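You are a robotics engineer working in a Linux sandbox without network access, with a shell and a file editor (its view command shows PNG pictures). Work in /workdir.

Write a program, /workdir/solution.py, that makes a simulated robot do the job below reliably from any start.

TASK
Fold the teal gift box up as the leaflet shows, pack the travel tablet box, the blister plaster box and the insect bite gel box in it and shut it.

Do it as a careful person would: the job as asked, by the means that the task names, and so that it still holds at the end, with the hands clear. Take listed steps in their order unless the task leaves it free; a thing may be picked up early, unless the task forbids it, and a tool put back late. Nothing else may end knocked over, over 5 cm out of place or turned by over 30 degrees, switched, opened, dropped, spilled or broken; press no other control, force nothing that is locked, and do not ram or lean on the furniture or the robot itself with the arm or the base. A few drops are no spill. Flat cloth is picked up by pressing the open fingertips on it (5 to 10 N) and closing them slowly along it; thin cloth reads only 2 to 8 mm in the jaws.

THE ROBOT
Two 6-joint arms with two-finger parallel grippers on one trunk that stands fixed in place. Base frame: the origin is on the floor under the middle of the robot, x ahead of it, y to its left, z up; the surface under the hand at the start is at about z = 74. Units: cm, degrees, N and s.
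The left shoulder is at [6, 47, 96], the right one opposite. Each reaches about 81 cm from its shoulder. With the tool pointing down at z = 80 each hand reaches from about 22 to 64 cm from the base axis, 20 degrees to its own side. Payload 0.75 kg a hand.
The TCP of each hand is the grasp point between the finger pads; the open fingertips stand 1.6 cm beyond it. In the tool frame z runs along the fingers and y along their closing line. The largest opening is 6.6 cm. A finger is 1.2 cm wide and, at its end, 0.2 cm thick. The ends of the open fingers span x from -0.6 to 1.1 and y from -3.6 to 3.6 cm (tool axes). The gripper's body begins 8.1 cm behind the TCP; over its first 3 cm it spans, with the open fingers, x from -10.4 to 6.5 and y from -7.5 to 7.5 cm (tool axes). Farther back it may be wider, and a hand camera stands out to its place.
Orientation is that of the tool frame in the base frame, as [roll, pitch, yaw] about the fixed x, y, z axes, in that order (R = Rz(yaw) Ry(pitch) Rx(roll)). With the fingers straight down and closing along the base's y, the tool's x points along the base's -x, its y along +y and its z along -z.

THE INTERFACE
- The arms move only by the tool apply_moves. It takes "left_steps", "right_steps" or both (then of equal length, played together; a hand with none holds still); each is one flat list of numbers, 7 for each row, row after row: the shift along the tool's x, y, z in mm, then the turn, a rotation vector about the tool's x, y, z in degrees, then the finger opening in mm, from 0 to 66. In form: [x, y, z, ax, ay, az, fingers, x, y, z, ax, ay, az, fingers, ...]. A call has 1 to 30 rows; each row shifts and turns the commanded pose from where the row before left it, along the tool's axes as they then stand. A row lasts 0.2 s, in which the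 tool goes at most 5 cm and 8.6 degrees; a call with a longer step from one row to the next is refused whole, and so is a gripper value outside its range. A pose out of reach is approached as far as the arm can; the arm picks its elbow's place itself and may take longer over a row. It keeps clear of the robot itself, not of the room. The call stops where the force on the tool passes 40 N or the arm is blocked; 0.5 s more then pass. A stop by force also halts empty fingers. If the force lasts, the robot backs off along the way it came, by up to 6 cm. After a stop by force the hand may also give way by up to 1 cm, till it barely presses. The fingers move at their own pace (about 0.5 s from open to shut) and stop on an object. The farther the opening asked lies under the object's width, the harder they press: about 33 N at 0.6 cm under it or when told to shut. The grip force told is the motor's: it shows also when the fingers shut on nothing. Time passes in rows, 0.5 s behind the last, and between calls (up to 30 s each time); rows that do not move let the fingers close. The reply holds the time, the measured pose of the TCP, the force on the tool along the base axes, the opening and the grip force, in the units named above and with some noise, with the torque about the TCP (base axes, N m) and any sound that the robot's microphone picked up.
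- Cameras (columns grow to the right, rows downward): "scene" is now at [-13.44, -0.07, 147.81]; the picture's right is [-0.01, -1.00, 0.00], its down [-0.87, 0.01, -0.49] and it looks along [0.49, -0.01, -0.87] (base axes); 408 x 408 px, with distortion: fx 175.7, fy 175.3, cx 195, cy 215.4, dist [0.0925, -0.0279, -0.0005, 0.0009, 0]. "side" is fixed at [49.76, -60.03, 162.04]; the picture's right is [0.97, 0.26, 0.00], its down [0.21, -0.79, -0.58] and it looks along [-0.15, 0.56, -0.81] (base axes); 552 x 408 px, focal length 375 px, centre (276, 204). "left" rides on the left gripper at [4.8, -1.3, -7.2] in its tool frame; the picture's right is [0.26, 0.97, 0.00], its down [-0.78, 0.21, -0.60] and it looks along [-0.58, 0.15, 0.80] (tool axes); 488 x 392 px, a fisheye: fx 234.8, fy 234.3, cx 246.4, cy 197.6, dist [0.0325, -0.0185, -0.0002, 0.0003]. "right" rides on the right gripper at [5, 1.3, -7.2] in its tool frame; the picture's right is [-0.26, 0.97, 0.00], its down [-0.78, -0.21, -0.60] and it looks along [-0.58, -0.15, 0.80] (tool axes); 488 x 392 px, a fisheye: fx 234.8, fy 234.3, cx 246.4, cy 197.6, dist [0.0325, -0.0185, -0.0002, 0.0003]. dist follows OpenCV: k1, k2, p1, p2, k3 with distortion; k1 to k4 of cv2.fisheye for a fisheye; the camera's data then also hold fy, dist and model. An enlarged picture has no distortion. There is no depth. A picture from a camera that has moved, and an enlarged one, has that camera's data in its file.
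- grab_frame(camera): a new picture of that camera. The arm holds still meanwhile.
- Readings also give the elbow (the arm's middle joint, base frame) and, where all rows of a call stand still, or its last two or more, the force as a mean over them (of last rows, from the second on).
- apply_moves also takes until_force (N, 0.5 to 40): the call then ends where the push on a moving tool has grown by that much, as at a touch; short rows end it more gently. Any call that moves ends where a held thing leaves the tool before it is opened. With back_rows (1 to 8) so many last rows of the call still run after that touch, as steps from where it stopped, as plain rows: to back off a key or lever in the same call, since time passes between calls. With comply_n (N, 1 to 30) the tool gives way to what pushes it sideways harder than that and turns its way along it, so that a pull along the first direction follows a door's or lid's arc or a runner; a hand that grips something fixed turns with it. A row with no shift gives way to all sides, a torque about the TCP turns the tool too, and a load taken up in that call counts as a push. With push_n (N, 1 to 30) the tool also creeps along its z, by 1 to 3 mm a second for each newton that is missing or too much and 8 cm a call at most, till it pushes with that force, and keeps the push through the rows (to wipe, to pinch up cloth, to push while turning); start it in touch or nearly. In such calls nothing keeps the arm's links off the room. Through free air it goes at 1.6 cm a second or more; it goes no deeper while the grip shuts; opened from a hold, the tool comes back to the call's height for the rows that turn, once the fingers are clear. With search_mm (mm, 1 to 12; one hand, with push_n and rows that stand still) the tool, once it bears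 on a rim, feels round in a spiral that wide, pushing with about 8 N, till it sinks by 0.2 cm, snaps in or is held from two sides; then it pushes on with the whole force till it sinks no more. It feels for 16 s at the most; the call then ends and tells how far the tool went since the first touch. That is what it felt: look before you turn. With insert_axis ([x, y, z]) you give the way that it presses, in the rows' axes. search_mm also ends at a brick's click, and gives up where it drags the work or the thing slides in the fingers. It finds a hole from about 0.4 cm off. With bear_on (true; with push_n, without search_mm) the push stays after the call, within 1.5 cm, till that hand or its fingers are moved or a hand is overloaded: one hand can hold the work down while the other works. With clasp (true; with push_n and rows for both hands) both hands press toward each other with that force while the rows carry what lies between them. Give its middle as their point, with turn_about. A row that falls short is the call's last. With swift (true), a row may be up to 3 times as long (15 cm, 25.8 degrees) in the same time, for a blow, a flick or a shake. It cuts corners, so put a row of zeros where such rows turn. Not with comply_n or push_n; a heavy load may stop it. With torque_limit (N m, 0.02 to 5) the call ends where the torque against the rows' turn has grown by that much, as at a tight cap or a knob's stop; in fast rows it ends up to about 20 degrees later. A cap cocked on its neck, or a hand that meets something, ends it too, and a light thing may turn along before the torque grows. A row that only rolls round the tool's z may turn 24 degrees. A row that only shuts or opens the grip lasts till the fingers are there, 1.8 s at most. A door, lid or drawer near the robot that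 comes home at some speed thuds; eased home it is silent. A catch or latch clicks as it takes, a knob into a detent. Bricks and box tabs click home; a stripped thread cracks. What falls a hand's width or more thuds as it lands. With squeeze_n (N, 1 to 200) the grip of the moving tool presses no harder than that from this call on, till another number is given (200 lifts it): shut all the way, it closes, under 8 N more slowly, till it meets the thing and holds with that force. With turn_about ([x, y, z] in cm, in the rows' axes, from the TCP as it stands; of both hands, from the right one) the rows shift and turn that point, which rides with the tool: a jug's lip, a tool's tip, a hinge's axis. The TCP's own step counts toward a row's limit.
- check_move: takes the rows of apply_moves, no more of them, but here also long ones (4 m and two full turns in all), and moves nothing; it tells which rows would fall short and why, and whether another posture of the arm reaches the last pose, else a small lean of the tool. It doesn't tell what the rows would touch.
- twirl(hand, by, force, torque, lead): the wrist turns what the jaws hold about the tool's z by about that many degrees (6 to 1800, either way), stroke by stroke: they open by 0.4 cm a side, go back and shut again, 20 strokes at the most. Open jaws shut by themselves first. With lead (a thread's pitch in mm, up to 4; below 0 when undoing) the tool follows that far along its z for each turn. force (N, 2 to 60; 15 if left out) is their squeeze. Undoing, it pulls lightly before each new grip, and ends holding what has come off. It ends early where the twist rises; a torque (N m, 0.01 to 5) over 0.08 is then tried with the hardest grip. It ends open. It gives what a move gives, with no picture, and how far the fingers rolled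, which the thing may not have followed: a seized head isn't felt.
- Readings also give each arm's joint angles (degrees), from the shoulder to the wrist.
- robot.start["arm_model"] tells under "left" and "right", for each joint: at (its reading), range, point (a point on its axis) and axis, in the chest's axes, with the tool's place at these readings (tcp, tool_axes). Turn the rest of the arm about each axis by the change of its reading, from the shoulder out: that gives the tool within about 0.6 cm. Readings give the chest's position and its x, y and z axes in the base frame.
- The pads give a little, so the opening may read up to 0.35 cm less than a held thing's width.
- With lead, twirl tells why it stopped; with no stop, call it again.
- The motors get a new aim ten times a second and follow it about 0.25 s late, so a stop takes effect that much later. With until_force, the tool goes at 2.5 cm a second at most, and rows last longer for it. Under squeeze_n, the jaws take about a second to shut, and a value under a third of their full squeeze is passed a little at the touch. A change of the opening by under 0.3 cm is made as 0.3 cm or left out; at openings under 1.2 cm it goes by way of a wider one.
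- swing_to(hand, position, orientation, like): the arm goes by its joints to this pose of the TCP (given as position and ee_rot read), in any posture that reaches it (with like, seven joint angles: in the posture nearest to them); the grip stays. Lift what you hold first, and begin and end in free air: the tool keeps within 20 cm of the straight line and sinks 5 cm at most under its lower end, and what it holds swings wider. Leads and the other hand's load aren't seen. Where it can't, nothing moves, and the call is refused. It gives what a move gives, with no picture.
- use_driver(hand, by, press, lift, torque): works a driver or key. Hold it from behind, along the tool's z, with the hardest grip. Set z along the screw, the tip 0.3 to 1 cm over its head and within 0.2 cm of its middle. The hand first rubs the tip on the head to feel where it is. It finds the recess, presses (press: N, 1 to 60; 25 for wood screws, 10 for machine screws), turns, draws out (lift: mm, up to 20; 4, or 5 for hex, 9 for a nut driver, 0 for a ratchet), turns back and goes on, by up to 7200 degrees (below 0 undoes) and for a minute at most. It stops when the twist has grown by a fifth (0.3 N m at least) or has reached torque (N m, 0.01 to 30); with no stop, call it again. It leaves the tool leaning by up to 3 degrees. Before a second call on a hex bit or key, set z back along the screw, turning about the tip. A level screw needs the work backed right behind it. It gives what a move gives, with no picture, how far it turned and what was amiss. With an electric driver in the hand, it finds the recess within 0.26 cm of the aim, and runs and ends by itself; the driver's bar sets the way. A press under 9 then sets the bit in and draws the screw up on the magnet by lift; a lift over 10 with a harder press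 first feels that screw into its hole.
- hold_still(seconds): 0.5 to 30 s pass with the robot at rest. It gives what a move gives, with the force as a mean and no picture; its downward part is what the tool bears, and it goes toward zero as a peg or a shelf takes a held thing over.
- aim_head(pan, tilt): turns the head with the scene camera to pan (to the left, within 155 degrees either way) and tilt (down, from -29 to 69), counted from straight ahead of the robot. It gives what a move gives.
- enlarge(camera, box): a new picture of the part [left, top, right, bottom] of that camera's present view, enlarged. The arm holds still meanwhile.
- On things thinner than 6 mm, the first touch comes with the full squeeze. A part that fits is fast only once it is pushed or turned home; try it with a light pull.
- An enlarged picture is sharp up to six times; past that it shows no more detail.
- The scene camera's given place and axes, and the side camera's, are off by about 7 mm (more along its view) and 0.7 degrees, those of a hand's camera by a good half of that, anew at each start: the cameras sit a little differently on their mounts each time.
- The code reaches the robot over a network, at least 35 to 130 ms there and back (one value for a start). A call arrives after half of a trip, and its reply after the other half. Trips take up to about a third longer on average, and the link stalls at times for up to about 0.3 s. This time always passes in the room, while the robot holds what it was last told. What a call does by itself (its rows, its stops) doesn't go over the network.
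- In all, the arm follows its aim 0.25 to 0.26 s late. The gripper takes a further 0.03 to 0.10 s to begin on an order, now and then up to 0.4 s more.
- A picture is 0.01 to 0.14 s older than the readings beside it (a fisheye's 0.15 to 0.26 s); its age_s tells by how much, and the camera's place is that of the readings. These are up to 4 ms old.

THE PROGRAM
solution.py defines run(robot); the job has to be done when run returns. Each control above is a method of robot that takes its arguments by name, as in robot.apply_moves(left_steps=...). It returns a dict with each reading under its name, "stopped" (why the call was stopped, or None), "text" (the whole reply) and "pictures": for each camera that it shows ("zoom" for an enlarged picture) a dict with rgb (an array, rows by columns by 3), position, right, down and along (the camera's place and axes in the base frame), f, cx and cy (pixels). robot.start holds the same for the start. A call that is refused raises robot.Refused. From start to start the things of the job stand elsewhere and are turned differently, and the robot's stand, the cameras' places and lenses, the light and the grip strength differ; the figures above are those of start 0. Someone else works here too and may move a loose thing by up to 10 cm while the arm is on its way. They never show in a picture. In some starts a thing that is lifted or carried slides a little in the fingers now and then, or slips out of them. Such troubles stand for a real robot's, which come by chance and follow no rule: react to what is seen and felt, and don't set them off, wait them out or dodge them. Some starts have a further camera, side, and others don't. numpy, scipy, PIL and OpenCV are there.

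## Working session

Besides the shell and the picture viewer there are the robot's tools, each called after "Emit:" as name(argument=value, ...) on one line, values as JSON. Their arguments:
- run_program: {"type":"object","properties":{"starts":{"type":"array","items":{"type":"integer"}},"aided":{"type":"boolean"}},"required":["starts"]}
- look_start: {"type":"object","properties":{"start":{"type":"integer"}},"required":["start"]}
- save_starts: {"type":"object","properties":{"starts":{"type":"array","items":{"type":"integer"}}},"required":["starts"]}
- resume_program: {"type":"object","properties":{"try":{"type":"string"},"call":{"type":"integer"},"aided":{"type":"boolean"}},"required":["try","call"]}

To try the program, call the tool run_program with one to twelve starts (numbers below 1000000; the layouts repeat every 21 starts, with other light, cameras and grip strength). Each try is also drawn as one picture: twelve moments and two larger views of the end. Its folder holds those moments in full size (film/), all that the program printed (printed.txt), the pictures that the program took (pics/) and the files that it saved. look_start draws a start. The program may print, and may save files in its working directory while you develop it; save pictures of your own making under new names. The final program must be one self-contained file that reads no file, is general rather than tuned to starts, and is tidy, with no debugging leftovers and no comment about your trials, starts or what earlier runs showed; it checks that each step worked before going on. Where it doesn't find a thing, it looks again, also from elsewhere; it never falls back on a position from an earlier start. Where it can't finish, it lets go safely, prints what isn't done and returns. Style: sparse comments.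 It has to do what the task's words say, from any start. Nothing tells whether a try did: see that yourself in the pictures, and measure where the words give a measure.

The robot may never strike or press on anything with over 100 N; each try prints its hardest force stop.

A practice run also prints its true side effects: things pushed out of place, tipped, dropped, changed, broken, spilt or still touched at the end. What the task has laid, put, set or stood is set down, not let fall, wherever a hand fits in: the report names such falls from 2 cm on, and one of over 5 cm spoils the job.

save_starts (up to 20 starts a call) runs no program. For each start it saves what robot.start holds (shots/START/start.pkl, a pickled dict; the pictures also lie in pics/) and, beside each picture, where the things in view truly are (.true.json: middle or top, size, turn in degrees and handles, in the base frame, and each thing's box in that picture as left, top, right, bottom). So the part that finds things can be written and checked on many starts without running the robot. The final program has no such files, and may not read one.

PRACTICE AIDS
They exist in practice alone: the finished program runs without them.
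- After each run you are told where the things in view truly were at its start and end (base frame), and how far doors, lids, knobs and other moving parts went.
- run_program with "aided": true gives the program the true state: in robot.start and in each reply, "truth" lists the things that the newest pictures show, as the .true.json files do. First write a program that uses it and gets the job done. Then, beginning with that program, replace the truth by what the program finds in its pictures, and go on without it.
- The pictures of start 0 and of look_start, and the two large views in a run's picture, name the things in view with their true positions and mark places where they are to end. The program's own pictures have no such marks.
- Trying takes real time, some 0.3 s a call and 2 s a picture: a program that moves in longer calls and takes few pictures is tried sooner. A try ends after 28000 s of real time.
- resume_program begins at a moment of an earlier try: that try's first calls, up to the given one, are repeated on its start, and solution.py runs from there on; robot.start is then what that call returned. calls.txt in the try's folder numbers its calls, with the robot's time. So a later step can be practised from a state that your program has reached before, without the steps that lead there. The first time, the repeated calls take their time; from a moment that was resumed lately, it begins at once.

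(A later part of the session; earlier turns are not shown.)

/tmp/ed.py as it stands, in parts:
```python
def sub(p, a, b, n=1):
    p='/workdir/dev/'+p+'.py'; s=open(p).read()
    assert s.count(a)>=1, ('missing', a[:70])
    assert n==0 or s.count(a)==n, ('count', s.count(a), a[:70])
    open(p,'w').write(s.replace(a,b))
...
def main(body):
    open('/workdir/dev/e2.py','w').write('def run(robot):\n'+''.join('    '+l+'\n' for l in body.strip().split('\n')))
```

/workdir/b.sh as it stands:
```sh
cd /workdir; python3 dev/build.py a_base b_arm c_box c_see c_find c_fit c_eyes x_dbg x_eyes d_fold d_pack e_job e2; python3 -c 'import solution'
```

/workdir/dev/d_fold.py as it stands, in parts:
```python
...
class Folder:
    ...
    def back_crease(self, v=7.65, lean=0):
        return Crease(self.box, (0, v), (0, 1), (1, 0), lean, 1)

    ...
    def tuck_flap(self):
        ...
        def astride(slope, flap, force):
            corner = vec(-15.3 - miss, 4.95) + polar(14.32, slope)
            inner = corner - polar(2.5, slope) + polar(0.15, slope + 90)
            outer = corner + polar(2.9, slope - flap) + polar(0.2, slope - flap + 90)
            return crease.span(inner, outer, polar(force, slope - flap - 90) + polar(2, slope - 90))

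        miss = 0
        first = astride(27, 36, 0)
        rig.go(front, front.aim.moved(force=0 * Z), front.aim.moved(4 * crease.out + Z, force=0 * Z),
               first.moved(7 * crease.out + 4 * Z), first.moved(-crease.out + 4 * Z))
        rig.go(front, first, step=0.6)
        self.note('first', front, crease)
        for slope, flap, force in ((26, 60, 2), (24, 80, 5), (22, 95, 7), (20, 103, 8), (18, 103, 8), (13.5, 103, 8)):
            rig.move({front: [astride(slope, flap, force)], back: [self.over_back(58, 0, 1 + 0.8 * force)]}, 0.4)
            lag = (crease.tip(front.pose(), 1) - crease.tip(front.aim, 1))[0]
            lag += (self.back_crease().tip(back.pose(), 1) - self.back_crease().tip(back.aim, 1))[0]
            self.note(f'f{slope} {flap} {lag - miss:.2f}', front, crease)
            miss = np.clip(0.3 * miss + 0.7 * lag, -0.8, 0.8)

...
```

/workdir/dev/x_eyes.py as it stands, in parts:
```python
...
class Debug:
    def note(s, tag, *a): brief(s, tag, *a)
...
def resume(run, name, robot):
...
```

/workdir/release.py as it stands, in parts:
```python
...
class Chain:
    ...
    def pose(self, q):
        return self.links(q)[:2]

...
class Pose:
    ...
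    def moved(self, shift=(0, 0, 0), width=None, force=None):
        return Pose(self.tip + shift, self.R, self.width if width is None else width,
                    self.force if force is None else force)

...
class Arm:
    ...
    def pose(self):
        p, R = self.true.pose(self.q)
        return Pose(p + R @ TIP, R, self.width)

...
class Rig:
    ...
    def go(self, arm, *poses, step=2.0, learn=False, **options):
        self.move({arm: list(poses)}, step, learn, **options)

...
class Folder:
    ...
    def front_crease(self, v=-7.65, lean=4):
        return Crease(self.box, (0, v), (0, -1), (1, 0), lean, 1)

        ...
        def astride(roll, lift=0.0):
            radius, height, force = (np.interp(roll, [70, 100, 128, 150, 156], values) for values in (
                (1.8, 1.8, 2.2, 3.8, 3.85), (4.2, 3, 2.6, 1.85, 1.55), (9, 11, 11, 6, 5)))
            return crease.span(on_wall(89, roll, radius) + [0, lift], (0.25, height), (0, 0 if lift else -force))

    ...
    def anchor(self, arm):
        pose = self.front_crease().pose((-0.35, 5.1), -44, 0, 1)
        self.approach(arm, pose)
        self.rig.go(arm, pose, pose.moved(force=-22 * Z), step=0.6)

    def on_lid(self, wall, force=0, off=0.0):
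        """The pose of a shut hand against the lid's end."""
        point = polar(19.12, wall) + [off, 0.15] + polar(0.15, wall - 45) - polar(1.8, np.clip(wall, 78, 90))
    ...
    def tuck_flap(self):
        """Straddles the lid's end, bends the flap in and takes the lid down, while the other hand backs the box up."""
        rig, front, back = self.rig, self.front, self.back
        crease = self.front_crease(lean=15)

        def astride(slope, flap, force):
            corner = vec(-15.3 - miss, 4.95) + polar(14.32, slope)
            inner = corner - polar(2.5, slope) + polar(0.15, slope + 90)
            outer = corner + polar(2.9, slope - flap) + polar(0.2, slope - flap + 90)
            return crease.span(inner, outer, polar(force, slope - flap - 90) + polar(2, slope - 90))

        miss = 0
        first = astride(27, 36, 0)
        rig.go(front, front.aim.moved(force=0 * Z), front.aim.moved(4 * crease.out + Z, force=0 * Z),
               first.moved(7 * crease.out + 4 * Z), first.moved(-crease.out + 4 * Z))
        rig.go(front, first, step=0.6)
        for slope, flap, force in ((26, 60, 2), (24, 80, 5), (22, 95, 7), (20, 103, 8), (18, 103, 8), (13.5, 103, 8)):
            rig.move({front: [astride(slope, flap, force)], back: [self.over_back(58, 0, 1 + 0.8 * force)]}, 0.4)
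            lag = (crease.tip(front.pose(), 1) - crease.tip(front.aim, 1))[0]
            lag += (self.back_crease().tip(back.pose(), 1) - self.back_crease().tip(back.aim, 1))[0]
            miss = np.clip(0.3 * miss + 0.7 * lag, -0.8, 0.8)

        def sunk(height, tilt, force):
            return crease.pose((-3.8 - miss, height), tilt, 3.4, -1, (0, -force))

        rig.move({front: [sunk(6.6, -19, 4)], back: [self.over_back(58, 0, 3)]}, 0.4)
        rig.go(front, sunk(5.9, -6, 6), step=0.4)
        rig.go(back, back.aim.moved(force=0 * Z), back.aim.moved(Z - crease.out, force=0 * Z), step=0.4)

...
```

```bash
cd /workdir && cat dev/a_base.py dev/b_arm.py; sed -n 505,545p runs/082_start2103/calls.txt; cat runs/082_start2103/printed.txt
```

```text
"""Folds the teal gift box, packs the three cartons and shuts it.  Units: cm, degrees, N."""
import re

import cv2
import numpy as np
from scipy.ndimage import map_coordinates
from scipy.optimize import least_squares, minimize
from scipy.spatial.transform import Rotation

TABLE = 74.0
CARD = 0.3
X, Y, Z = np.eye(3)


class Failed(Exception):
    pass


class Stopped(Failed):
    pass


def vec(*values):
    return np.array(values, float)


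def unit(v):
    v = np.asarray(v, float)
    return v / np.linalg.norm(v, axis=-1, keepdims=True)


def sin(a):
    return np.sin(np.radians(a))


def cos(a):
    return np.cos(np.radians(a))


def atan2(y, x):
    return np.degrees(np.arctan2(y, x))


def wrap(a):
    return (a + 180) % 360 - 180


def rot(v):
    return cv2.Rodrigues(np.radians(np.asarray(v, float)))[0]


def rotvec(R):
    return Rotation.from_matrix(R).as_rotvec(degrees=True)


def tool_frame(z, x):
    z = unit(z)
    x = unit(x - z * (z @ x))
    return np.column_stack([x, np.cross(z, x), z])


def polar(radius, angle):
    return vec(radius * cos(angle), radius * sin(angle))
# ---------------------------------------------------------------- arms

JOINTS = [0, 1, 3, 4, 5, 6]
LOW = vec(-170, -100, 5, -170, -100, -170)
HIGH = vec(170, 69.5, 175, 170, 122, 170)
TIP = vec(0.55, 0, 1.6)
SAG = vec(0.2, 0.183, 0.18, 0.7, 0.4, 0.7)
FRICTION = vec(0.13, 0.5, 0.5, 0.22, 0.24, 0.2)
LOAD_FRICTION = vec(0, 0.09, 0, 0, 0, 0)
MOST_FORCE = 33


class Chain:
    """Kinematics of one arm; err holds joint zeros (6), shoulder shift (3), tilt (2) and link lengths (3)."""

    def __init__(self, shoulder, err=np.zeros(14)):
        self.sign = -np.sign(shoulder[1])
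        self.zero = err[:6]
        self.origin = shoulder + err[6:9]
        self.base = rot([err[9], err[10], 0])
        self.upper = vec(5.955, 0, 30 + err[11])
        self.fore, self.hand = 30 + err[12], 19.97 + err[13]

    def links(self, q):
        q = q + self.zero
        R, p, axes, points = self.base, self.origin, [], []
        for angle, axis, step in zip(q, [Z * self.sign, Y, Y, Z * self.sign, Y, Z * self.sign],
                                     [0 * Z, self.upper, 0 * Z, self.fore * Z, 0 * Z, self.hand * Z]):
            axes.append(R @ axis)
            points.append(p)
            R = R @ rot(axis * angle)
            p = p + R @ step
        return p, R, np.array(axes), np.array(points)

    def pose(self, q):
        return self.links(q)[:2]

    def joints(self, p, R, near=None):
        w = self.base.T @ (p - R[:, 2] * self.hand - self.origin)
        upper, reach = np.linalg.norm(self.upper), np.linalg.norm(w)
        c = (reach ** 2 - upper ** 2 - self.fore ** 2) / (2 * upper * self.fore)
        if abs(c) > 1:
            return None
        bend, offset = np.degrees(np.arccos(c)), atan2(self.upper[0], self.upper[2])
        waist = atan2(w[1], w[0])
        lift = atan2(np.hypot(w[0], w[1]), w[2]) - atan2(self.fore * sin(bend), upper + self.fore * c) - offset
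        M = (self.base @ rot(Z * waist) @ rot(Y * (lift + bend + offset))).T @ R
        q = vec(waist * self.sign, lift, bend + offset, atan2(M[1, 2], M[0, 2]) * self.sign,
                atan2(np.hypot(M[0, 2], M[1, 2]), M[2, 2]), atan2(M[2, 1], -M[2, 0]) * self.sign) - self.zero
        if near is not None:
            q = near + wrap(q - near)
        return q

    def load(self, q, force=(0, 0, 0)):
        """Joint torques (N m) from the arm's weight and from pressing with that force."""
        p, R, axes, P = self.links(q)
        masses = [(1, 0.79, P[1] + 0.68 * (P[2] - P[1])), (2, 0.73, P[2] + 0.62 * (P[4] - P[2])),
                  (4, 0.115, P[4] + 4.7 * R[:, 2]), (5, 0.6, p - 10 * R[:, 2] - 0.8 * R[:, 0])]
        torque = np.cross(axes, p + R @ TIP - P) @ np.asarray(force) * -0.01
        for link, mass, centre in masses:
            torque[:link + 1] += (np.cross(axes, centre - P)[:, 2] * -0.0981 * mass)[:link + 1]
        return torque

    def felt(self, q, torque):
        """The size of the force that the robot reckons from those motor torques."""
        p, _, axes, P = self.links(q)
        J = np.hstack([np.cross(axes, p - P) / 100, axes])
        return np.linalg.norm(np.linalg.solve(J.T @ J + 1e-4 * np.eye(6), J.T @ torque)[:3])


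class Pose:
    """The point midway between the fingertips, the tool's axes, the opening and the force to press with."""

    def __init__(self, tip, R, width, force=(0, 0, 0)):
        self.tip, self.R, self.width, self.force = np.asarray(tip, float), R, width, np.asarray(force, float)

    def moved(self, shift=(0, 0, 0), width=None, force=None):
        return Pose(self.tip + shift, self.R, self.width if width is None else width,
                    self.force if force is None else force)

    def blend(self, other, t):
        return Pose(self.tip + t * (other.tip - self.tip), self.R @ rot(t * rotvec(self.R.T @ other.R)),
                    self.width + t * (other.width - self.width), self.force + t * (other.force - self.force))


class Arm:
    """Turns true fingertip poses into commands that allow for the sag and friction of the joints."""

    def __init__(self, name, start):
        self.name = name
        self.shoulder = np.array(start['arm_model'][name]['point'][1]) + np.round(start['chest position'])
        self.nominal = self.true = Chain(self.shoulder)
        self.mount = np.zeros(6)
        self.trim = {1: np.zeros(6), -1: np.zeros(6)}
        self.read(start)
        self.command = self.q.copy()
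        self.aim = self.park = self.pose()

    def read(self, reply):
        n = self.name
        self.reading = (np.array(reply[n + '_position']),
                        Rotation.from_euler('xyz', reply[n + '_ee_rot'], degrees=True).as_matrix())
        self.q = np.array(reply[n + '_joint angles'])[JOINTS]
        fine = self.nominal.joints(*self.reading, near=self.q)
        if fine is not None and np.abs(fine - self.q).max() < 0.3:
            self.q = np.clip(fine, self.q - 0.05, self.q + 0.05)
        self.width, self.grip = reply[n + '_width'], reply[n + '_gripper_force']
        self.force = np.array(reply[n + '_contact_force'])

    def pose(self):
        p, R = self.true.pose(self.q)
        return Pose(p + R @ TIP, R, self.width)

    def solve(self, pose, near=None):
        return self.true.joints(pose.tip - pose.R @ TIP, pose.R, near)

    def reaches(self, pose, margin=0.0):
        q = self.solve(pose)
        return q is not None and bool(np.all(q > LOW + margin) and np.all(q < HIGH - margin) and q[4] > 8)

    def commands(self, poses):
        """Joint commands for a run of poses, and the way in which each joint last moves."""
        at, out, way = self.q, [], np.zeros(6)
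        for pose in poses:
            q = self.solve(pose, at)
            if q is None or np.any(q < LOW - 3) or np.any(q > HIGH + 3):
                raise Failed('a pose is out of reach of the %s arm' % self.name)
            torque = self.nominal.load(q, pose.force)
            way = np.where(np.abs(q - at) > 0.02, np.sign(q - at), way)
            band = FRICTION + LOAD_FRICTION * np.abs(torque)
            trim = np.where(way > 0, self.trim[1], np.where(way < 0, self.trim[-1], (self.trim[1] + self.trim[-1]) / 2))
            weight = self.nominal.load(q)
            effort = weight - torque + way * band / SAG
            effort *= min(1, MOST_FORCE / max(self.nominal.felt(q, effort), 1))
            out.append(np.clip(q + SAG * (effort - weight) + trim, LOW - 4, HIGH + vec(4, 0.4, 2, 4, 3, 4)))
            at = np.where(np.abs(q - at) > 0.02, q, at)
        return out, way, q

    def row(self, before, after, width):
        (p, R), (p1, R1) = self.nominal.pose(before), self.nominal.pose(after)
        return vec(*(10 * R.T @ (p1 - p)), *rotvec(R.T @ R1), 10 * np.clip(width, 0, 6.6))

    def learn(self, way, wanted, before):
        for sign in (1, -1):
            moved = (way == sign) & (sign * (self.q - before) > 0.15)
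            self.trim[sign] = np.clip(self.trim[sign] + 0.5 * moved * (wanted - self.q), -0.7, 0.7)


class Rig:
    """Both arms and the cameras."""

    def __init__(self, robot):
        self.robot = robot
        self.arms = {n: Arm(n, robot.start) for n in ('left', 'right')}
        self.last = robot.start
        self.heard = ''
        self.cameras = list(robot.start['pictures'])

    def call(self, control, **arguments):
        try:
            return self.take(getattr(self.robot, control)(**arguments))
        except self.robot.Refused as refusal:
            raise Failed(str(refusal))

    def take(self, reply):
        self.last = reply
        self.heard += ''.join(re.findall(r'heard: .*', reply['text']))
        for arm in self.arms.values():
            if arm.name + '_position' in reply:
                arm.read(reply)
        return reply

    def swing(self, arm, pose):
        """Sets the commanded pose outright, whereas rows only add to it."""
        q = arm.solve(pose)
        q = q - SAG * arm.nominal.load(q)
        p, R = arm.nominal.pose(q)
        angles = Rotation.from_matrix(R).as_euler('xyz', degrees=True)
        self.call('swing_to', hand=arm.name, position=p.tolist(), orientation=angles.tolist(),
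                  like=np.insert(q, 2, 0).tolist())
        arm.command, arm.aim, arm.trim = q, pose, {1: np.zeros(6), -1: np.zeros(6)}

    def move(self, paths, step=2.0, learn=False, **options):
        """Plays lists of poses (one list an arm, all of one length), at most `step` cm a row."""
        runs = {arm: [] for arm in paths}
        at = {arm: arm.aim for arm in paths}
        for goals in zip(*paths.values()):
            goals = dict(zip(paths, goals))
            size = max(max(np.linalg.norm(g.tip - at[a].tip), np.linalg.norm(rotvec(at[a].R.T @ g.R)) / 2.5,
                           np.linalg.norm(g.force - at[a].force) / 10)
                       for a, g in goals.items())
            count = max(1, int(np.ceil(size / step)))
            for arm, goal in goals.items():
                runs[arm] += [at[arm].blend(goal, (i + 1) / count) for i in range(count)]
            at = goals
        if step > 0.6:
            for arm, run in runs.items():
                end, prior = run[-1], ([arm.aim] + run)[-2]
                run[-1:] = [prior.blend(end, t) for t in (0.7, 0.93, 1)]
        plans = {arm: arm.commands(run) for arm, run in runs.items()}
        before = {arm: arm.q for arm in paths}
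        self.play({arm: [(q, p.width) for q, p in zip(plans[arm][0], runs[arm])] for arm in paths}, options)
        for arm, (_, way, wanted) in plans.items():
            arm.aim = at[arm]
            if learn:
                arm.learn(way, wanted, before[arm])

    def play(self, queue, options):
        """Sends joint commands as rows, halving those that are too long."""
        while any(queue.values()):
            rows, i = {arm: [] for arm in queue}, 0
            while i < min(30, len(next(iter(queue.values())))):
                last = {arm: todo[i - 1][0] if i else arm.command for arm, todo in queue.items()}
                row = {arm: arm.row(last[arm], *todo[i]) for arm, todo in queue.items()}
                if any(np.linalg.norm(r[:3]) > 48 or np.linalg.norm(r[3:6]) > 8.3 for r in row.values()):
                    for arm, todo in queue.items():
                        todo.insert(i, ((last[arm] + todo[i][0]) / 2, todo[i][1]))
                    continue
                for arm in queue:
                    rows[arm] += row[arm].tolist()
                i += 1
            stopped = self.call('apply_moves', **{a.name + '_steps': r for a, r in rows.items()}, **options)['stopped']
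            if stopped:
                self.recover(queue, stopped, i)
                continue
            for arm, todo in queue.items():
                arm.command = todo[i - 1][0]
                del todo[:i]

    def recover(self, queue, reason, sent):
        """A stop relaxes both arms: the idle one presses again, and a slip in the jaws does not end the move."""
        idle = {a: [(a.command, a.aim.width)] * 2 for a in self.arms.values() if a not in queue and a.aim.force.any()}
        for arm in self.arms.values():
            arm.command = arm.q - SAG * arm.nominal.load(arm.q) + (arm.trim[1] + arm.trim[-1]) / 2
        self.play(idle, {})
        row = re.search(r'row (\d+)', reason)
        for todo in queue.values():
            del todo[:min(int(row[1]) - 1 if row else sent, len(todo) - 1)]
        if 'left the tool' not in reason:
            for arm, todo in queue.items():
                arm.aim = arm.pose().moved(width=todo[0][1])
            raise Stopped(reason)

    def travel(self, *goals):
        """Goes by the joints through free air to (arm, pose) goals."""
        paths = {}
        for arm, goal in goals:
            start, end = arm.solve(arm.aim, arm.q), arm.solve(goal)
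            if end is None:
                raise Failed('a pose is out of reach of the %s arm' % arm.name)
            paths[arm] = []
            for t in np.linspace(0, 1, 7)[1:-1]:
                p, R = arm.true.pose((arm.q if start is None else start) * (1 - t) + end * t)
                pose = arm.aim.blend(goal, t)
                bent = Pose(p + R @ TIP, R, pose.width)
                bent = bent.moved(Z * max(0, pose.tip[2] - bent.tip[2]))
                paths[arm].append(bent if arm.reaches(bent) else Pose(p + R @ TIP, R, pose.width))
            paths[arm].append(goal)
        self.move(paths, 2.8, learn=True)
        for arm, goal in goals:
            if not self.settle(arm, 0.6, 1):
                travelled(arm, goal)
                self.swing(arm, goal)

    def go(self, arm, *poses, step=2.0, learn=False, **options):
        self.move({arm: list(poses)}, step, learn, **options)

    def settle(self, arm, tolerance=0.12, tries=3):
        """Corrects what is left between aim and reading, for a hand in free air; tells whether that worked."""
        while np.linalg.norm(arm.pose().tip - arm.aim.tip) > tolerance:
            if not tries:
                return False
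            self.go(arm, arm.aim, arm.aim, step=0.5, learn=True)
            tries -= 1
        return True

    def bear_down(self, arm, press):
        """Deepens the command of a hand that rests on something until it feels that much."""
        for _ in range(4):
            if arm.force[2] > press - 2 or np.linalg.norm(arm.force) > 29:
                break
            extra = arm.nominal.load(arm.q) - arm.nominal.load(arm.q, -1.2 * min(press - arm.force[2], 10) * Z)
            self.play({arm: [(arm.command + SAG * extra, arm.aim.width)] * 2}, {})

    def look(self, camera):
        return self.call('grab_frame', camera=camera)['pictures'][camera]

    def enlarge(self, camera, box):
        return self.call('enlarge', camera=camera, box=[int(x) for x in box])['pictures']['zoom']
505 1012.0 s apply_moves
506 1016.7 s apply_moves
507 1016.8 s grab_frame
508 1018.1 s apply_moves
509 1022.9 s apply_moves
510 1024.2 s apply_moves
511 1028.4 s apply_moves
512 1028.5 s enlarge
513 1030.6 s apply_moves
514 1031.5 s apply_moves
515 1032.5 s apply_moves
516 1033.4 s apply_moves
517 1035.5 s apply_moves
518 1036.8 s apply_moves
519 1039.8 s apply_moves
520 1042.2 s apply_moves
521 1047.3 s apply_moves
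522 1049.9 s apply_moves
523 1052.2 s apply_moves
524 1053.4 s apply_moves
525 1058.4 s apply_moves
526 1060.3 s apply_moves
527 1063.9 s apply_moves
528 1067.2 s apply_moves
529 1070.0 s apply_moves
530 1072.2 s apply_moves
531 1073.3 s apply_moves
532 1074.9 s apply_moves
533 1080.3 s apply_moves
534 1083.6 s apply_moves
535 1085.2 s apply_moves
536 1087.0 s apply_moves
537 1091.5 s apply_moves
538 1091.6 s enlarge
539 1092.8 s grab_frame
540 1093.1 s enlarge
541 1094.2 s grab_frame
542 1094.5 s enlarge
543 1096.9 s apply_moves
544 1099.0 s apply_moves
545 1099.1 s grab_frame
Gave up at: finding the gift box. Not done: shutting the lid.
```

```bash
cd /workdir/dev && cat ed.py && cat > p_tmp.py <<'EOF'
from ed import *
sub('d_fold', """        self.rig.go(arm, pose, pose.moved(force=-22 * Z), step=0.6)

    def on_lid""", """        self.rig.go(arm, pose, pose.moved(force=-22 * Z), step=0.6)
        self.note('anchor', arm, self.front_crease())

    def on_lid""")
sub('d_fold', """        miss = 0
        first = astride(27, 36, 0)
""", """        miss = 0
        first = astride(27, 36, 0)
        self.note('anchor2', front, self.front_crease())
""")
EOF
python3 p_tmp.py; cd .. && sh b.sh && cat lg.sh
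```

```text
def sub(p, a, b, n=1):
    p='/workdir/dev/'+p+'.py'; s=open(p).read()
    assert s.count(a)>=1, ('missing', a[:70])
    assert n==0 or s.count(a)==n, ('count', s.count(a), a[:70])
    open(p,'w').write(s.replace(a,b))
def between(p, a, b, new):
    p='/workdir/dev/'+p+'.py'; s=open(p).read()
    i=s.index(a); j=s.index(b,i) if b else len(s)
    open(p,'w').write(s[:i]+new+s[j:])
def main(body):
    open('/workdir/dev/e2.py','w').write('def run(robot):\n'+''.join('    '+l+'\n' for l in body.strip().split('\n')))
#!/bin/sh
# lg.sh run from [to]
sed -n "/== $2/,/== ${3:-XXXX}/p" /workdir/runs/$1/log.txt | sed -e 's/ box\[-\?0.[01] -\?0.[01] -\?0.[0-3]\]//' -e 's/stopped in row/row/' -e 's/the force on the tool passed.*/40N/' | grep -v '^ *[~^]\|^CHECK\|^Trace\|^look[0-9]* *$\|^    ' | cut -c1-170
```

Emit:
run_program(starts=[2103,2105], aided=true)

```text
start 2103: the program ran to its end; ended at 1042 s after 510 calls; force stops 0; side effects: none; picture: runs/083_start2103/film.png
truly, at the start (base frame, cm): teal gift box middle [49.6, 5.2, 74.1], turned 169.0 degrees; travel tablet box middle [47.6, 35.7, 74.9], turned 79.0 degrees; teal gift box inside top [49.5, 5.0, 74.3], turned 169.0 degrees; blister plaster box middle [66.0, 35.6, 74.8], turned -155.0 degrees; insect bite gel box middle [61.5, -34.4, 75.0], turned -118.0 degrees; teal gift box right lid wing middle [35.9, -12.4, 74.1], turned to 0.0 degrees (shut 90.0, open 0.0); teal gift box lid middle [45.8, -14.1, 74.1], turned to 0.0 degrees (shut 90.0, open 0.0); teal gift box lid flap middle [44.0, -23.0, 74.1], turned to 0.0 degrees (shut 90.0, open 0.0); teal gift box right back ear middle [36.8, -2.5, 74.1], turned to 0.0 degrees (shut 90.0, open 0.0); teal gift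 box back wall middle [47.6, -4.7, 74.1], turned to -0.0 degrees (shut 90.0, open 0.0); teal gift box left lid wing middle [55.6, -16.3, 74.1], turned to 0.0 degrees (shut 90.0, open 0.0); teal gift box left back ear middle [58.5, -6.8, 74.1], turned to 0.0 degrees (shut 90.0, open 0.0); teal gift box right side middle [38.7, 7.3, 74.1], turned to 0.0 degrees (shut 90.0, open 0.0); teal gift box right front ear middle [40.7, 17.4, 74.1], turned to -0.0 degrees (shut 90.0, open 0.0); teal gift box left side middle [60.4, 3.1, 74.1], turned to 0.0 degrees (shut 90.0, open 0.0); teal gift box wall top middle [52.0, 17.8, 74.1], turned to -0.0 degrees (shut 90.0, open 0.0)
truly, at the end (base frame, cm): teal gift box middle [42.4, 3.2, 74.1], turned 178.0 degrees; travel tablet box middle [37.2, 3.0, 75.2], turned 83.0 degrees; teal gift box inside top [42.4, 3.1, 74.3], turned 178.0 degrees; blister plaster box middle [46.9, 2.7, 75.1], turned 87.0 degrees; insect bite gel box middle [42.1, 3.0, 75.3], turned -93.0 degrees; teal gift box wall top middle [42.7, 10.6, 79.0], turned to 90.3 degrees (shut 90.0, open 0.0); teal gift box right front ear middle [36.9, 10.8, 76.6], turned to 89.6 degrees (shut 90.0, open 0.0); teal gift box front wall middle [42.7, 10.9, 76.6], turned to 89.4 degrees (shut 90.0, open 0.0); teal gift box inner wall middle [42.7, 10.2, 76.6], turned to 88.9 degrees (shut 90.0, open 0.0); teal gift box lid flap middle [42.6, 9.7, 77.0], turned to 86.8 degrees (shut 90.0, open 0.0); camomile tea box middle [47.5, -79.5, 84.0], turned -90.0 degrees; teal gift box left front ear middle [48.3, 10.3, 76.5], turned to 89.6 degrees (shut 90.0, open 0.0); camomile tea box middle [54.8, -79.5, 84.0], turned -90.0 degrees; teal gift box back wall middle [42.1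, -4.5, 76.6], turned to 87.4 degrees (shut 90.0, open 0.0); teal gift box right back ear middle [36.1, -3.9, 76.6], turned to 89.4 degrees (shut 90.0, open 0.0)
truly, parts that move: teal gift box right lid wing turns from 90 (shut) to 0 (open) degrees: 0 at the start, 0 to 172 on the way, 94.8 at the end; teal gift box lid turns from 90 (shut) to 0 (open) degrees: 0 at the start, -8.2 to 92.7 on the way, 92.7 at the end; teal gift box lid flap turns from 90 (shut) to 0 (open) degrees: 0 at the start, -25.6 to 103 on the way, 86.8 at the end; teal gift box right back ear turns from 90 (shut) to 0 (open) degrees: 0 at the start, -44.3 to 167 on the way, 89.4 at the end; teal gift box back wall turns from 90 (shut) to 0 (open) degrees: -0 at the start, -0 to 90.5 on the way, 87.4 at the end; teal gift box left lid wing turns from 90 (shut) to 0 (open) degrees: 0 at the start, 0 to 172 on the way, 94.4 at the end; teal gift box left back ear turns from 90 (shut) to 0 (open) degrees: 0 at the start, -64.5 to 168.7 on the way, 89.5 at the end; teal gift box right side turns from 90 (shut) to 0 (open) degrees: 0 at the start, 0 to 151.2 on the way, 89.2 at the end
{'FW': 90, 'WT': 88, 'IW': 92, 'BW': 88, 'LID': 98, 'FL': 59, 's-': 90, 'e--': 90, 'e-+': 90, 'w-': 97, 's+': 90, 'e+-': 90, 'e++': 90, 'w+': 97} calls 510

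start 2105: the program ran to its end; ended at 1092 s after 514 calls; force stops 0; side effects: none; picture: runs/083_start2105/film.png
truly, at the start (base frame, cm): teal gift box middle [38.8, 5.7, 74.1], turned -174.0 degrees; travel tablet box middle [44.7, 31.7, 74.9], turned 88.0 degrees; teal gift box inside top [38.8, 5.5, 74.3], turned -174.0 degrees; blister plaster box middle [60.3, 36.1, 74.8], turned 69.0 degrees; insect bite gel box middle [46.9, -33.7, 75.0], turned -110.0 degrees; teal gift box right back ear middle [28.8, -5.4, 74.1], turned to 0.0 degrees (shut 90.0, open 0.0); teal gift box right lid wing middle [30.7, -15.1, 74.1], turned to 0.0 degrees (shut 90.0, open 0.0); teal gift box back wall middle [39.8, -4.4, 74.1], turned to -0.0 degrees (shut 90.0, open 0.0); teal gift box lid middle [40.7, -13.9, 74.1], turned to 0.0 degrees (shut 90.0, open 0.0); teal gift box right side middle [27.8, 4.6, 74.1], turned to 0.0 degrees (shut 90.0, open 0.0); teal gift box lid flap middle [41.6, -22.9, 74.1], turned to 0.0 degrees (shut 90.0, open 0.0); teal gift box left lid wing middle [50.7, -13.2, 74.1], turned to 0.0 degrees (shut 90.0, open 0.0); teal gift box left back ear middle [50.8, -3.2, 74.1], turned to 0.0 degrees (shut 90.0, open 0.0); teal gift box inner wall middle [37.3, 21.1, 74.1], turned to 0.0 degrees (shut 90.0, open 0.0); teal gift box wall top middle [37.5, 18.4, 74.1], turned to -0.0 degrees (shut 90.0, open 0.0); teal gift box front wall middle [37.8, 15.7, 74.1], turned to -0.0 degrees (shut 90.0, open 0.0)
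truly, at the end (base frame, cm): teal gift box middle [41.9, 10.5, 74.1], turned 180.0 degrees; travel tablet box middle [36.9, 9.3, 75.2], turned 89.0 degrees; teal gift box inside top [41.9, 10.3, 74.3], turned 180.0 degrees; blister plaster box middle [46.3, 9.5, 75.1], turned -90.0 degrees; insect bite gel box middle [41.6, 9.6, 75.3], turned -90.0 degrees; teal gift box wall top middle [41.9, 17.9, 78.9], turned to 91.0 degrees (shut 90.0, open 0.0); teal gift box right front ear middle [36.2, 17.9, 76.5], turned to 89.6 degrees (shut 90.0, open 0.0); teal gift box front wall middle [41.9, 18.2, 76.6], turned to 89.4 degrees (shut 90.0, open 0.0); face cream pot middle [42.7, 81.7, 110.9], turned -81.0 degrees; teal gift box inner wall middle [41.9, 17.5, 76.6], turned to 88.1 degrees (shut 90.0, open 0.0); zinc capsule box middle [41.9, -84.1, 111.0], turned -90.0 degrees; teal gift box lid flap middle [41.9, -3.7, 92.8], turned to 53.6 degrees (shut 90.0, open 0.0); teal gift box left front ear middle [47.6, 17.9, 76.6], turned to 89.6 degrees (shut 90.0, open 0.0); teal gift box right side middle [33.3, 10.5, 76.6], turned to 90.7 degrees (shut 90.0, open 0.0)
truly, parts that move: teal gift box right back ear turns from 90 (shut) to 0 (open) degrees: 0 at the start, -69.2 to 170.1 on the way, 91.4 at the end; teal gift box right lid wing turns from 90 (shut) to 0 (open) degrees: 0 at the start, 0 to 172 on the way, 95.4 at the end; teal gift box back wall turns from 90 (shut) to 0 (open) degrees: -0 at the start, -0 to 90.6 on the way, 51.7 at the end; teal gift box lid turns from 90 (shut) to 0 (open) degrees: 0 at the start, -5.4 to 56.7 on the way, 25.8 at the end; teal gift box right side turns from 90 (shut) to 0 (open) degrees: 0 at the start, 0 to 158.3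 on the way, 90.7 at the end; teal gift box lid flap turns from 90 (shut) to 0 (open) degrees: 0 at the start, -27.6 to 104.3 on the way, 53.6 at the end; teal gift box left lid wing turns from 90 (shut) to 0 (open) degrees: 0 at the start, -0.3 to 172 on the way, 95 at the end; teal gift box left back ear turns from 90 (shut) to 0 (open) degrees: 0 at the start, -65.4 to 172 on the way, 92.1 at the end
shut <run_path>.Failed: finding the gift box
{'FW': 90, 'WT': 88, 'IW': 92, 'BW': 29, 'LID': 0, 'FL': 55, 's-': 90, 'e--': 90, 'e-+': 90, 'w-': 97, 's+': 90, 'e+-': 90, 'e++': 90, 'w+': 97} calls 514
```

```bash
cd /workdir && ./lg.sh 083_start2105 shut; echo; ./lg.sh 083_start2103 shut; grep CHECK runs/083_start210[35]/log.txt
```

```text
== shut
anchor    (-0.48,5.04)(-0.37,4.94) w=0.0 g=23 F=[ 4 -1 13]
up       LID=8 F=[-13 -10  -1] e=[ 0.07 -0.23  0.09]
lowered  BW=91 LID=57 (-3.85,7.41)(0.15,4.00) w=5.12 g=0 F=[-7 -9  6]
anchor2   (-0.48,5.04)(-0.38,4.94) w=0.0 g=24 F=[ 3 -2 13]
first    BW=53 FL=95 LID=28 box[0.0 -7.6 1.7] (-12.44,10.57)(-7.23,11.30) w=5.12 g=0 F=[ 0 -2  8]
f26 60 0.27 BW=52 FL=87 LID=38 box[0.0 -7.7 1.7] (-12.25,9.85)(-7.30,9.38) w=4.83 g=0 F=[ 11 -14  -2]
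f24 80 -0.50 BW=55 FL=84 LID=40 box[0.0 -7.7 1.7] (-12.47,9.41)(-8.33,8.04) w=4.22 g=0 F=[ 12 -12  -4]
f22 95 -0.31 BW=59 FL=79 LID=41 box[0.0 -7.7 1.7] (-12.17,9.22)(-8.65,7.24) w=3.9 g=0 F=[ 10 -10  -5]
f20 103 -0.25 BW=53 FW=89 LID=27 box[0.0 -7.7 1.6] (-11.98,8.94)(-8.93,6.74) w=3.62 g=0 F=[ 0 -2  4]
f18 103 -0.13  box[0.0 -7.7 1.6] (-11.70,8.64)(-8.74,6.31) w=3.62 g=0 F=[ 1 -2  4]
f13.5 103 -0.17  box[0.0 -7.7 1.6] (-11.46,7.88)(-8.70,5.32) w=3.62 g=0 F=[ 1 -3  4]
open     BW=52 box[0.0 -7.7 1.6] (-10.59,6.11)(-7.30,5.00) w=3.33 g=0 F=[-10  10   2]
down      box[0.0 -7.7 1.6] (-10.49,5.35)(-7.03,5.00) w=3.33 g=0 F=[-10  11   2]
look39 BW=35 LID=8/26 FL=28/54 ERR[-0.9 7.6 7.6] mv[1.8 -15.3 -6.0] fault 0.245
look40 BW=38 LID=-0/26 FL=-9/54 ERR[-5.0 11.1 108.1] mv[-0.4 0.9 3.4] fault 0.416
look41 BW=37 LID=-0/26 FL=-8/54 ERR[-5.0 11.3 108.2] mv[-0.8 -0.3 3.4] fault 0.422
look42 BW=37 LID=-1/26 FL=-6/54 ERR[-5.0 11.3 108.3] mv[-0.6 0.2 3.2] fault 0.418
look43 BW=37 FL=-8/54 ERR[-5.0 11.4 108.5] mv[-0.2 -0.5 3.1] fault 0.418
  File "solution.py", line 1144, in run_from
  File "solution.py", line 2078, in shut
  File "solution.py", line 1836, in until
  File "solution.py", line 905, in look
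<run_path>.Failed: finding the gift box


== shut
anchor    (-0.28,5.01)(-0.18,4.91) w=0.0 g=18 F=[-3  2 15]
up       LID=8 F=[-12 -11  -1] e=[ 0.01 -0.22  0.18]
lowered  BW=90 LID=58 rbe=90 (-4.11,7.50)(-0.05,4.00) w=5.22 g=1 F=[-5 -8  6]
anchor2   (-0.28,5.02)(-0.18,4.92) w=0.0 g=17 F=[-3  2 15]
first    LID=62 (-4.91,10.23)(0.29,10.95) w=5.11 g=0 F=[ 2 -2  5]
f26 60 0.11 FL=56 LID=65 (-4.76,9.84)(0.17,9.38) w=4.81 g=0 F=[ 11 -13  -2]
f24 80 -0.09 BW=90 FL=75 LID=68 (-4.55,9.47)(-0.38,8.09) w=4.25 g=1 F=[ 13 -11  -3]
f22 95 -0.12 BW=88 FL=91 LID=71 box[-0.0 0.0 1.0] (-4.42,9.31)(-1.03,7.42) w=3.74 g=0 F=[12 -8 -4]
f20 103 -0.14 FL=101 LID=73 box[-0.0 -0.0 2.2] (-4.28,8.99)(-1.35,6.87) w=3.48 g=1 F=[2 2 6]
f18 103 -0.12 LID=75 box[0.0 -0.1 1.8] (-4.14,8.65)(-1.29,6.42) w=3.48 g=1 F=[1 1 5]
f13.5 103 -0.01 FL=99 LID=79 box[0.1 -0.1 2.2] (-3.81,7.82)(-1.15,5.36) w=3.48 g=0 F=[2 0 5]
open     BW=87 FL=91 LID=86 box[-0.0 -0.3 1.4] (-3.84,6.39)(-0.42,5.20) w=3.48 g=1 F=[-10   9   4]
down     FL=89 LID=91 box[-0.0 -0.3 1.4] (-3.63,5.36)(-0.07,5.00) w=3.44 g=0 F=[-8 11  3]
look41 BW=88 LID=96 FL=59/88 mv[0.0 -0.3 1.1] 
look42 LID=98/91 FL=59/88 
rim      FL=87 LID=93 (-2.23,4.89)(-0.28,4.90) w=1.81 g=1 F=[ 2 -1 10]
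rim       (-2.24,4.91)(-0.29,4.92) w=1.81 g=1 F=[-8  8 14]
look43 FL=59/87 
runs/083_start2103/log.txt:CHECKPOINT setup call 37
runs/083_start2103/log.txt:CHECKPOINT make_room call 45
runs/083_start2103/log.txt:CHECKPOINT centre_blank call 63
runs/083_start2103/log.txt:CHECKPOINT fold_sides call 154
runs/083_start2103/log.txt:CHECKPOINT fold_ears call 206
runs/083_start2103/log.txt:CHECKPOINT fold_front call 264
runs/083_start2103/log.txt:CHECKPOINT fold_back call 304
runs/083_start2103/log.txt:CHECKPOINT fold_lid call 365
runs/083_start2103/log.txt:CHECKPOINT pack call 469
runs/083_start2103/log.txt:CHECKPOINT shut call 510
runs/083_start2105/log.txt:CHECKPOINT setup call 37
runs/083_start2105/log.txt:CHECKPOINT make_room call 65
runs/083_start2105/log.txt:CHECKPOINT centre_blank call 74
runs/083_start2105/log.txt:CHECKPOINT fold_sides call 160
runs/083_start2105/log.txt:CHECKPOINT fold_ears call 213
runs/083_start2105/log.txt:CHECKPOINT fold_front call 270
runs/083_start2105/log.txt:CHECKPOINT fold_back call 310
runs/083_start2105/log.txt:CHECKPOINT fold_lid call 373
runs/083_start2105/log.txt:CHECKPOINT pack call 469
```

```bash
cd /workdir/dev && cp d_fold.py /tmp/d_fold_keep.py && cat > p_tmp.py <<'EOF'
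from ed import *
sub('d_fold', """        rig.go(front, front.aim.moved(force=0 * Z), front.aim.moved(4 * crease.out + Z, force=0 * Z),
               first.moved(7 * crease.out + 4 * Z), first.moved(-crease.out + 4 * Z))
""", """        a0 = front.aim.moved(force=0 * Z)
        for k, p in enumerate([a0, a0.moved(0.4 * crease.out + 0.1 * Z), a0.moved(1 * crease.out + 0.25 * Z), a0.moved(2 * crease.out + 0.5 * Z), a0.moved(4 * crease.out + Z),
               first.moved(7 * crease.out + 4 * Z), first.moved(-crease.out + 4 * Z)]):
            rig.go(front, p)
            self.note('wd%d' % k, front, crease); self.note('   b', back, self.back_crease())
""")
main("job = resume('083', 'pack', robot)\nrun_from(job, 'shut')")
EOF
python3 p_tmp.py; cd .. && sh b.sh
```

```text
(no output)
```

Emit:
resume_program(try="083_start2105", call=469, aided=true)

```text
start 2105: the program ran to its end; ended at 1100 s after 45 calls; force stops 0; side effects: none; picture: runs/084_start2105/film.png
truly, at the start (base frame, cm): teal gift box middle [38.8, 5.7, 74.1], turned -174.0 degrees; travel tablet box middle [44.7, 31.7, 74.9], turned 88.0 degrees; teal gift box inside top [38.8, 5.5, 74.3], turned -174.0 degrees; blister plaster box middle [60.3, 36.1, 74.8], turned 69.0 degrees; insect bite gel box middle [46.9, -33.7, 75.0], turned -110.0 degrees; teal gift box right back ear middle [28.8, -5.4, 74.1], turned to 0.0 degrees (shut 90.0, open 0.0); teal gift box right lid wing middle [30.7, -15.1, 74.1], turned to 0.0 degrees (shut 90.0, open 0.0); teal gift box back wall middle [39.8, -4.4, 74.1], turned to -0.0 degrees (shut 90.0, open 0.0); teal gift box lid middle [40.7, -13.9, 74.1], turned to 0.0 degrees (shut 90.0, open 0.0); teal gift box right side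 middle [27.8, 4.6, 74.1], turned to 0.0 degrees (shut 90.0, open 0.0); teal gift box lid flap middle [41.6, -22.9, 74.1], turned to 0.0 degrees (shut 90.0, open 0.0); teal gift box left lid wing middle [50.7, -13.2, 74.1], turned to 0.0 degrees (shut 90.0, open 0.0); teal gift box left back ear middle [50.8, -3.2, 74.1], turned to 0.0 degrees (shut 90.0, open 0.0); teal gift box inner wall middle [37.3, 21.1, 74.1], turned to 0.0 degrees (shut 90.0, open 0.0); teal gift box wall top middle [37.5, 18.4, 74.1], turned to -0.0 degrees (shut 90.0, open 0.0); teal gift box front wall middle [37.8, 15.7, 74.1], turned to -0.0 degrees (shut 90.0, open 0.0)
truly, at the end (base frame, cm): teal gift box middle [41.5, 3.0, 74.1], turned 180.0 degrees; travel tablet box middle [36.6, 2.3, 75.2], turned 89.0 degrees; teal gift box inside top [41.5, 2.9, 74.3], turned 180.0 degrees; blister plaster box middle [45.9, 2.5, 75.1], turned -90.0 degrees; insect bite gel box middle [41.2, 2.5, 75.3], turned -90.0 degrees; teal gift box wall top middle [41.5, 10.4, 78.9], turned to 91.6 degrees (shut 90.0, open 0.0); teal gift box right front ear middle [35.8, 10.4, 76.5], turned to 89.6 degrees (shut 90.0, open 0.0); teal gift box front wall middle [41.5, 10.7, 76.6], turned to 89.4 degrees (shut 90.0, open 0.0); teal gift box inner wall middle [41.5, 10.0, 76.6], turned to 88.3 degrees (shut 90.0, open 0.0); teal gift box lid flap middle [41.5, 9.6, 77.0], turned to 86.2 degrees (shut 90.0, open 0.0); teal gift box left front ear middle [47.3, 10.4, 76.6], turned to 89.6 degrees (shut 90.0, open 0.0); face cream pot middle [42.7, 81.7, 110.9], turned -81.0 degrees; teal gift box back wall middle [41.5, -4.7, 76.6], turned to 87.4 degrees (shut 90.0, open 0.0); teal gift box right back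 ear middle [35.6, -4.3, 76.5], turned to 89.5 degrees (shut 90.0, open 0.0); camomile tea box middle [42.5, -84.5, 84.0], turned -90.0 degrees
truly, parts that move: teal gift box right back ear turns from 90 (shut) to 0 (open) degrees: 0 at the start, -69.2 to 170.1 on the way, 89.5 at the end; teal gift box right lid wing turns from 90 (shut) to 0 (open) degrees: 0 at the start, 0 to 172 on the way, 95 at the end; teal gift box back wall turns from 90 (shut) to 0 (open) degrees: -0 at the start, -0 to 90.6 on the way, 87.4 at the end; teal gift box lid turns from 90 (shut) to 0 (open) degrees: 0 at the start, -5.4 to 92.7 on the way, 92.7 at the end; teal gift box right side turns from 90 (shut) to 0 (open) degrees: 0 at the start, 0 to 158.3 on the way, 90.7 at the end; teal gift box lid flap turns from 90 (shut) to 0 (open) degrees: 0 at the start, -27.6 to 104.3 on the way, 86.2 at the end; teal gift box left lid wing turns from 90 (shut) to 0 (open) degrees: 0 at the start, -0.3 to 172 on the way, 94.5 at the end; teal gift box left back ear turns from 90 (shut) to 0 (open) degrees: 0 at the start, -65.4 to 172 on the way, 89.4 at the end
from 083_start2105/pack.pkl 0.01
{'FW': 90, 'WT': 88, 'IW': 92, 'BW': 88, 'LID': 97, 'FL': 60, 's-': 90, 'e--': 90, 'e-+': 90, 'w-': 97, 's+': 90, 'e+-': 90, 'e++': 90, 'w+': 97} calls 514
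```

```bash
cd /workdir && ./lg.sh 084_start2105 shut; grep -h '^first' runs/08[01]*/log.txt runs/079*/log.txt | cut -c1-120; grep -h '^lowered  BW=[89]' runs/081*/log.txt | cut -c1-120
```

```text
== shut
anchor    (-0.41,5.07)(-0.31,4.97) w=0.0 g=25 F=[ 0  1 15]
up       LID=8 F=[-10 -11  -1] e=[ 0.06 -0.17  0.09]
lowered  BW=91 LID=58 (-3.93,7.32)(0.08,3.88) w=5.15 g=0 F=[ -9 -11   6]
anchor2   (-0.43,5.04)(-0.33,4.95) w=0.0 g=25 F=[ 0  1 14]
wd0       (-0.40,5.19)(-0.30,5.10) w=0.0 g=25 F=[12 -7 -8]
   b      (-3.90,7.38)(0.13,3.91) w=5.18 g=0 F=[-8 -9  6]
wd1       (-0.14,5.38)(-0.04,5.28) w=0.0 g=25 F=[11 -7 -7]
   b      (-3.90,7.37)(0.14,3.91) w=5.18 g=0 F=[-8 -9  6]
wd2       (0.44,5.43)(0.54,5.33) w=0.0 g=24 F=[10 -8 -8]
   b      (-3.90,7.37)(0.14,3.91) w=5.18 g=0 F=[-8 -9  5]
wd3       (1.39,5.71)(1.49,5.61) w=0.0 g=25 F=[12 -7 -8]
   b      (-3.90,7.37)(0.14,3.91) w=5.18 g=0 F=[-8 -9  6]
wd4       (3.42,6.23)(3.52,6.13) w=0.0 g=26 F=[ 11  -6 -10]
   b      (-3.90,7.37)(0.14,3.91) w=5.18 g=0 F=[ -8 -10   6]
wd5       (2.23,14.04)(7.33,14.79) w=5.02 g=0 F=[-9 11  0]
   b      (-3.90,7.37)(0.13,3.91) w=5.18 g=0 F=[-8 -8  6]
wd6       (-5.72,14.36)(-0.62,15.14) w=5.02 g=0 F=[-12  16  -3]
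   b      (-3.90,7.37)(0.13,3.91) w=5.18 g=1 F=[-8 -9  6]
first    LID=63 (-4.75,10.24)(0.36,10.98) w=5.02 g=0 F=[ 1 -4  5]
f26 60 0.14 FL=58 LID=66 (-4.66,9.66)(0.19,9.19) w=4.74 g=1 F=[ 11 -14  -3]
f24 80 -0.18 BW=90 FL=80 LID=69 (-4.51,9.33)(-0.43,7.97) w=4.16 g=1 F=[ 12 -11  -3]
f22 95 -0.05 BW=88 FL=93 LID=72 (-4.48,9.13)(-0.95,7.17) w=3.9 g=1 F=[11 -8 -4]
f20 103 -0.05 BW=88 FL=102 LID=74 (-4.34,8.92)(-1.30,6.72) w=3.62 g=1 F=[2 2 6]
f18 103 -0.08 LID=76 box[0.0 0.0 1.2] (-4.22,8.63)(-1.26,6.31) w=3.62 g=1 F=[0 1 4]
f13.5 103 -0.14 FL=104 LID=81 (-4.07,7.75)(-1.31,5.19) w=3.62 g=0 F=[1 0 4]
open     FL=91 LID=87 lbe=89 rbe=89 box[0.2 -0.3 1.6] (-3.82,6.22)(-0.54,5.09) w=3.33 g=0 F=[-10   9   4]
down     FL=88 LID=91 box[0.2 -0.3 1.6] (-3.61,5.42)(-0.15,5.08) w=3.33 g=0 F=[-9 13  2]
look39 BW=88 LID=97 FL=60/88 mv[0.2 -0.3 1.4] 
look40 LID=97/91 FL=60/88 
rim      FL=87 LID=93 (-2.28,5.05)(-0.38,5.05) w=1.76 g=1 F=[-1  0 10]
rim      FW=90 lfe=90 (-2.41,5.01)(-0.48,5.01) w=1.79 g=1 F=[ 5 -4 18]
look41 FL=60/86 
first    BW=84 FL=55 LID=69 box[0.1 -0.4 0.1] (-5.09,10.39)(0.10,11.15) w=5.1 g=0 F=[ 3 -2  6]
first    LID=62 (-5.06,10.39)(0.12,11.12) w=5.09 g=0 F=[ 1 -3  5]
first    LID=62 box[0.0 -0.9 -0.3] (-5.49,10.24)(-0.31,11.03) w=5.1 g=0 F=[ 2 -3  6]
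first    LID=63 (-4.82,10.38)(0.36,11.13) w=5.1 g=0 F=[ 2 -4  6]
first    FW=89 LID=62 (-5.17,10.29)(0.03,11.01) w=5.11 g=0 F=[ 3 -4  6]
first    LID=62 (-5.13,10.34)(0.03,11.08) w=5.07 g=0 F=[ 2 -4  6]
first    LID=63 (-5.08,10.29)(0.11,11.03) w=5.11 g=0 F=[ 2 -4  6]
first    LID=63 (-4.92,10.29)(0.30,11.02) w=5.13 g=0 F=[ 1 -2  6]
first    LID=64 (-4.70,10.01)(0.48,10.84) w=5.1 g=0 F=[ 3 -4  6]
first    LID=63 (-4.81,10.25)(0.35,11.00) w=5.08 g=0 F=[2 3 6]
first    LID=64 box[0.1 -0.5 -0.2] (-5.17,9.98)(0.04,10.78) w=5.13 g=0 F=[ 1 -1  4]
first    LID=62 (-5.04,10.41)(0.14,11.16) w=5.1 g=0 F=[ 2 -4  6]
first    LID=63 (-5.02,10.26)(0.12,11.00) w=5.06 g=0 F=[ 2 -3  6]
first    LID=64 (-4.72,10.21)(0.44,10.99) w=5.08 g=0 F=[ 2 -4  6]
first    LID=63 (-4.86,10.20)(0.37,10.98) w=5.15 g=0 F=[ 1 -2  6]
first    LID=63 (-4.97,10.26)(0.19,11.03) w=5.08 g=0 F=[ 2 -5  6]
first    LID=64 box[-0.1 -0.3 0.1] (-4.72,10.25)(0.42,11.01) w=5.06 g=0 F=[ 3 -5  6]
first    LID=64 box[0.0 -0.2 1.0] (-4.87,10.00)(0.31,10.77) w=5.1 g=0 F=[ 2 -2  7]
first    LID=63 (-4.63,10.38)(0.52,11.17) w=5.07 g=0 F=[ 3 -4  6]
first    FL=52 LID=62 box[-0.1 -0.9 -0.4] (-5.51,10.30)(-0.35,11.02) w=5.07 g=0 F=[ 3 -4  6]
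first    LID=61 box[-0.1 -0.3 0.2] (-5.20,10.59)(-0.01,11.32) w=5.1 g=0 F=[ 2 -2  6]
first    LID=63 (-4.89,10.30)(0.29,11.06) w=5.09 g=0 F=[ 2 -5  6]
first    LID=62 box[0.0 -0.4 0.9] (-5.10,10.42)(0.09,11.17) w=5.1 g=0 F=[ 1 -3  6]
first    LID=62 box[-0.1 -0.5 0.2] (-5.28,10.24)(-0.07,11.00) w=5.13 g=0 F=[3 3 6]
first    LID=64 (-4.76,10.16)(0.42,10.94) w=5.1 g=0 F=[ 1 -2  6]
lowered  BW=91 LID=58 lbe=90 (-3.81,7.40)(0.23,3.94) w=5.18 g=0 F=[-11 -10   6]
lowered  BW=91 LID=55 lbe=90 rbe=90 (-3.50,7.32)(0.53,3.90) w=5.14 g=0 F=[-12 -11   7]
lowered  BW=91 LID=61 lbe=90 rbe=90 (-3.88,7.05)(0.12,3.63) w=5.12 g=0 F=[-10 -12   7]
lowered  BW=91 LID=58 lbe=92 (-3.70,7.16)(0.37,3.72) w=5.19 g=0 F=[-10 -12   6]
lowered  BW=90 LID=56 lbe=90 (-3.98,7.59)(0.00,4.11) w=5.15 g=0 F=[-10 -13   7]
lowered  BW=91 LID=56 lbe=90 box[-0.0 -0.0 1.2] (-3.80,7.44)(0.22,4.01) w=5.15 g=0 F=[ -9 -12   7]
lowered  BW=91 LID=56 lbe=90 (-3.71,7.34)(0.31,3.93) w=5.13 g=0 F=[-11 -12   7]
lowered  BW=91 LID=57 rbe=92 (-3.72,7.40)(0.28,3.99) w=5.12 g=0 F=[-10 -12   7]
lowered  BW=91 LID=61 lbe=90 rbe=90 (-3.82,7.01)(0.19,3.60) w=5.12 g=0 F=[-8 11  6]
lowered  BW=90 LID=55 rbe=90 (-3.77,7.57)(0.27,4.10) w=5.19 g=0 F=[-8 -8  6]
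lowered  BW=91 LID=57 rbe=90 (-3.73,7.29)(0.32,3.83) w=5.19 g=0 F=[ -9 -11   7]
lowered  BW=91 LID=55 rbe=90 (-3.71,7.38)(0.32,3.91) w=5.18 g=0 F=[-10 -12   6]
```

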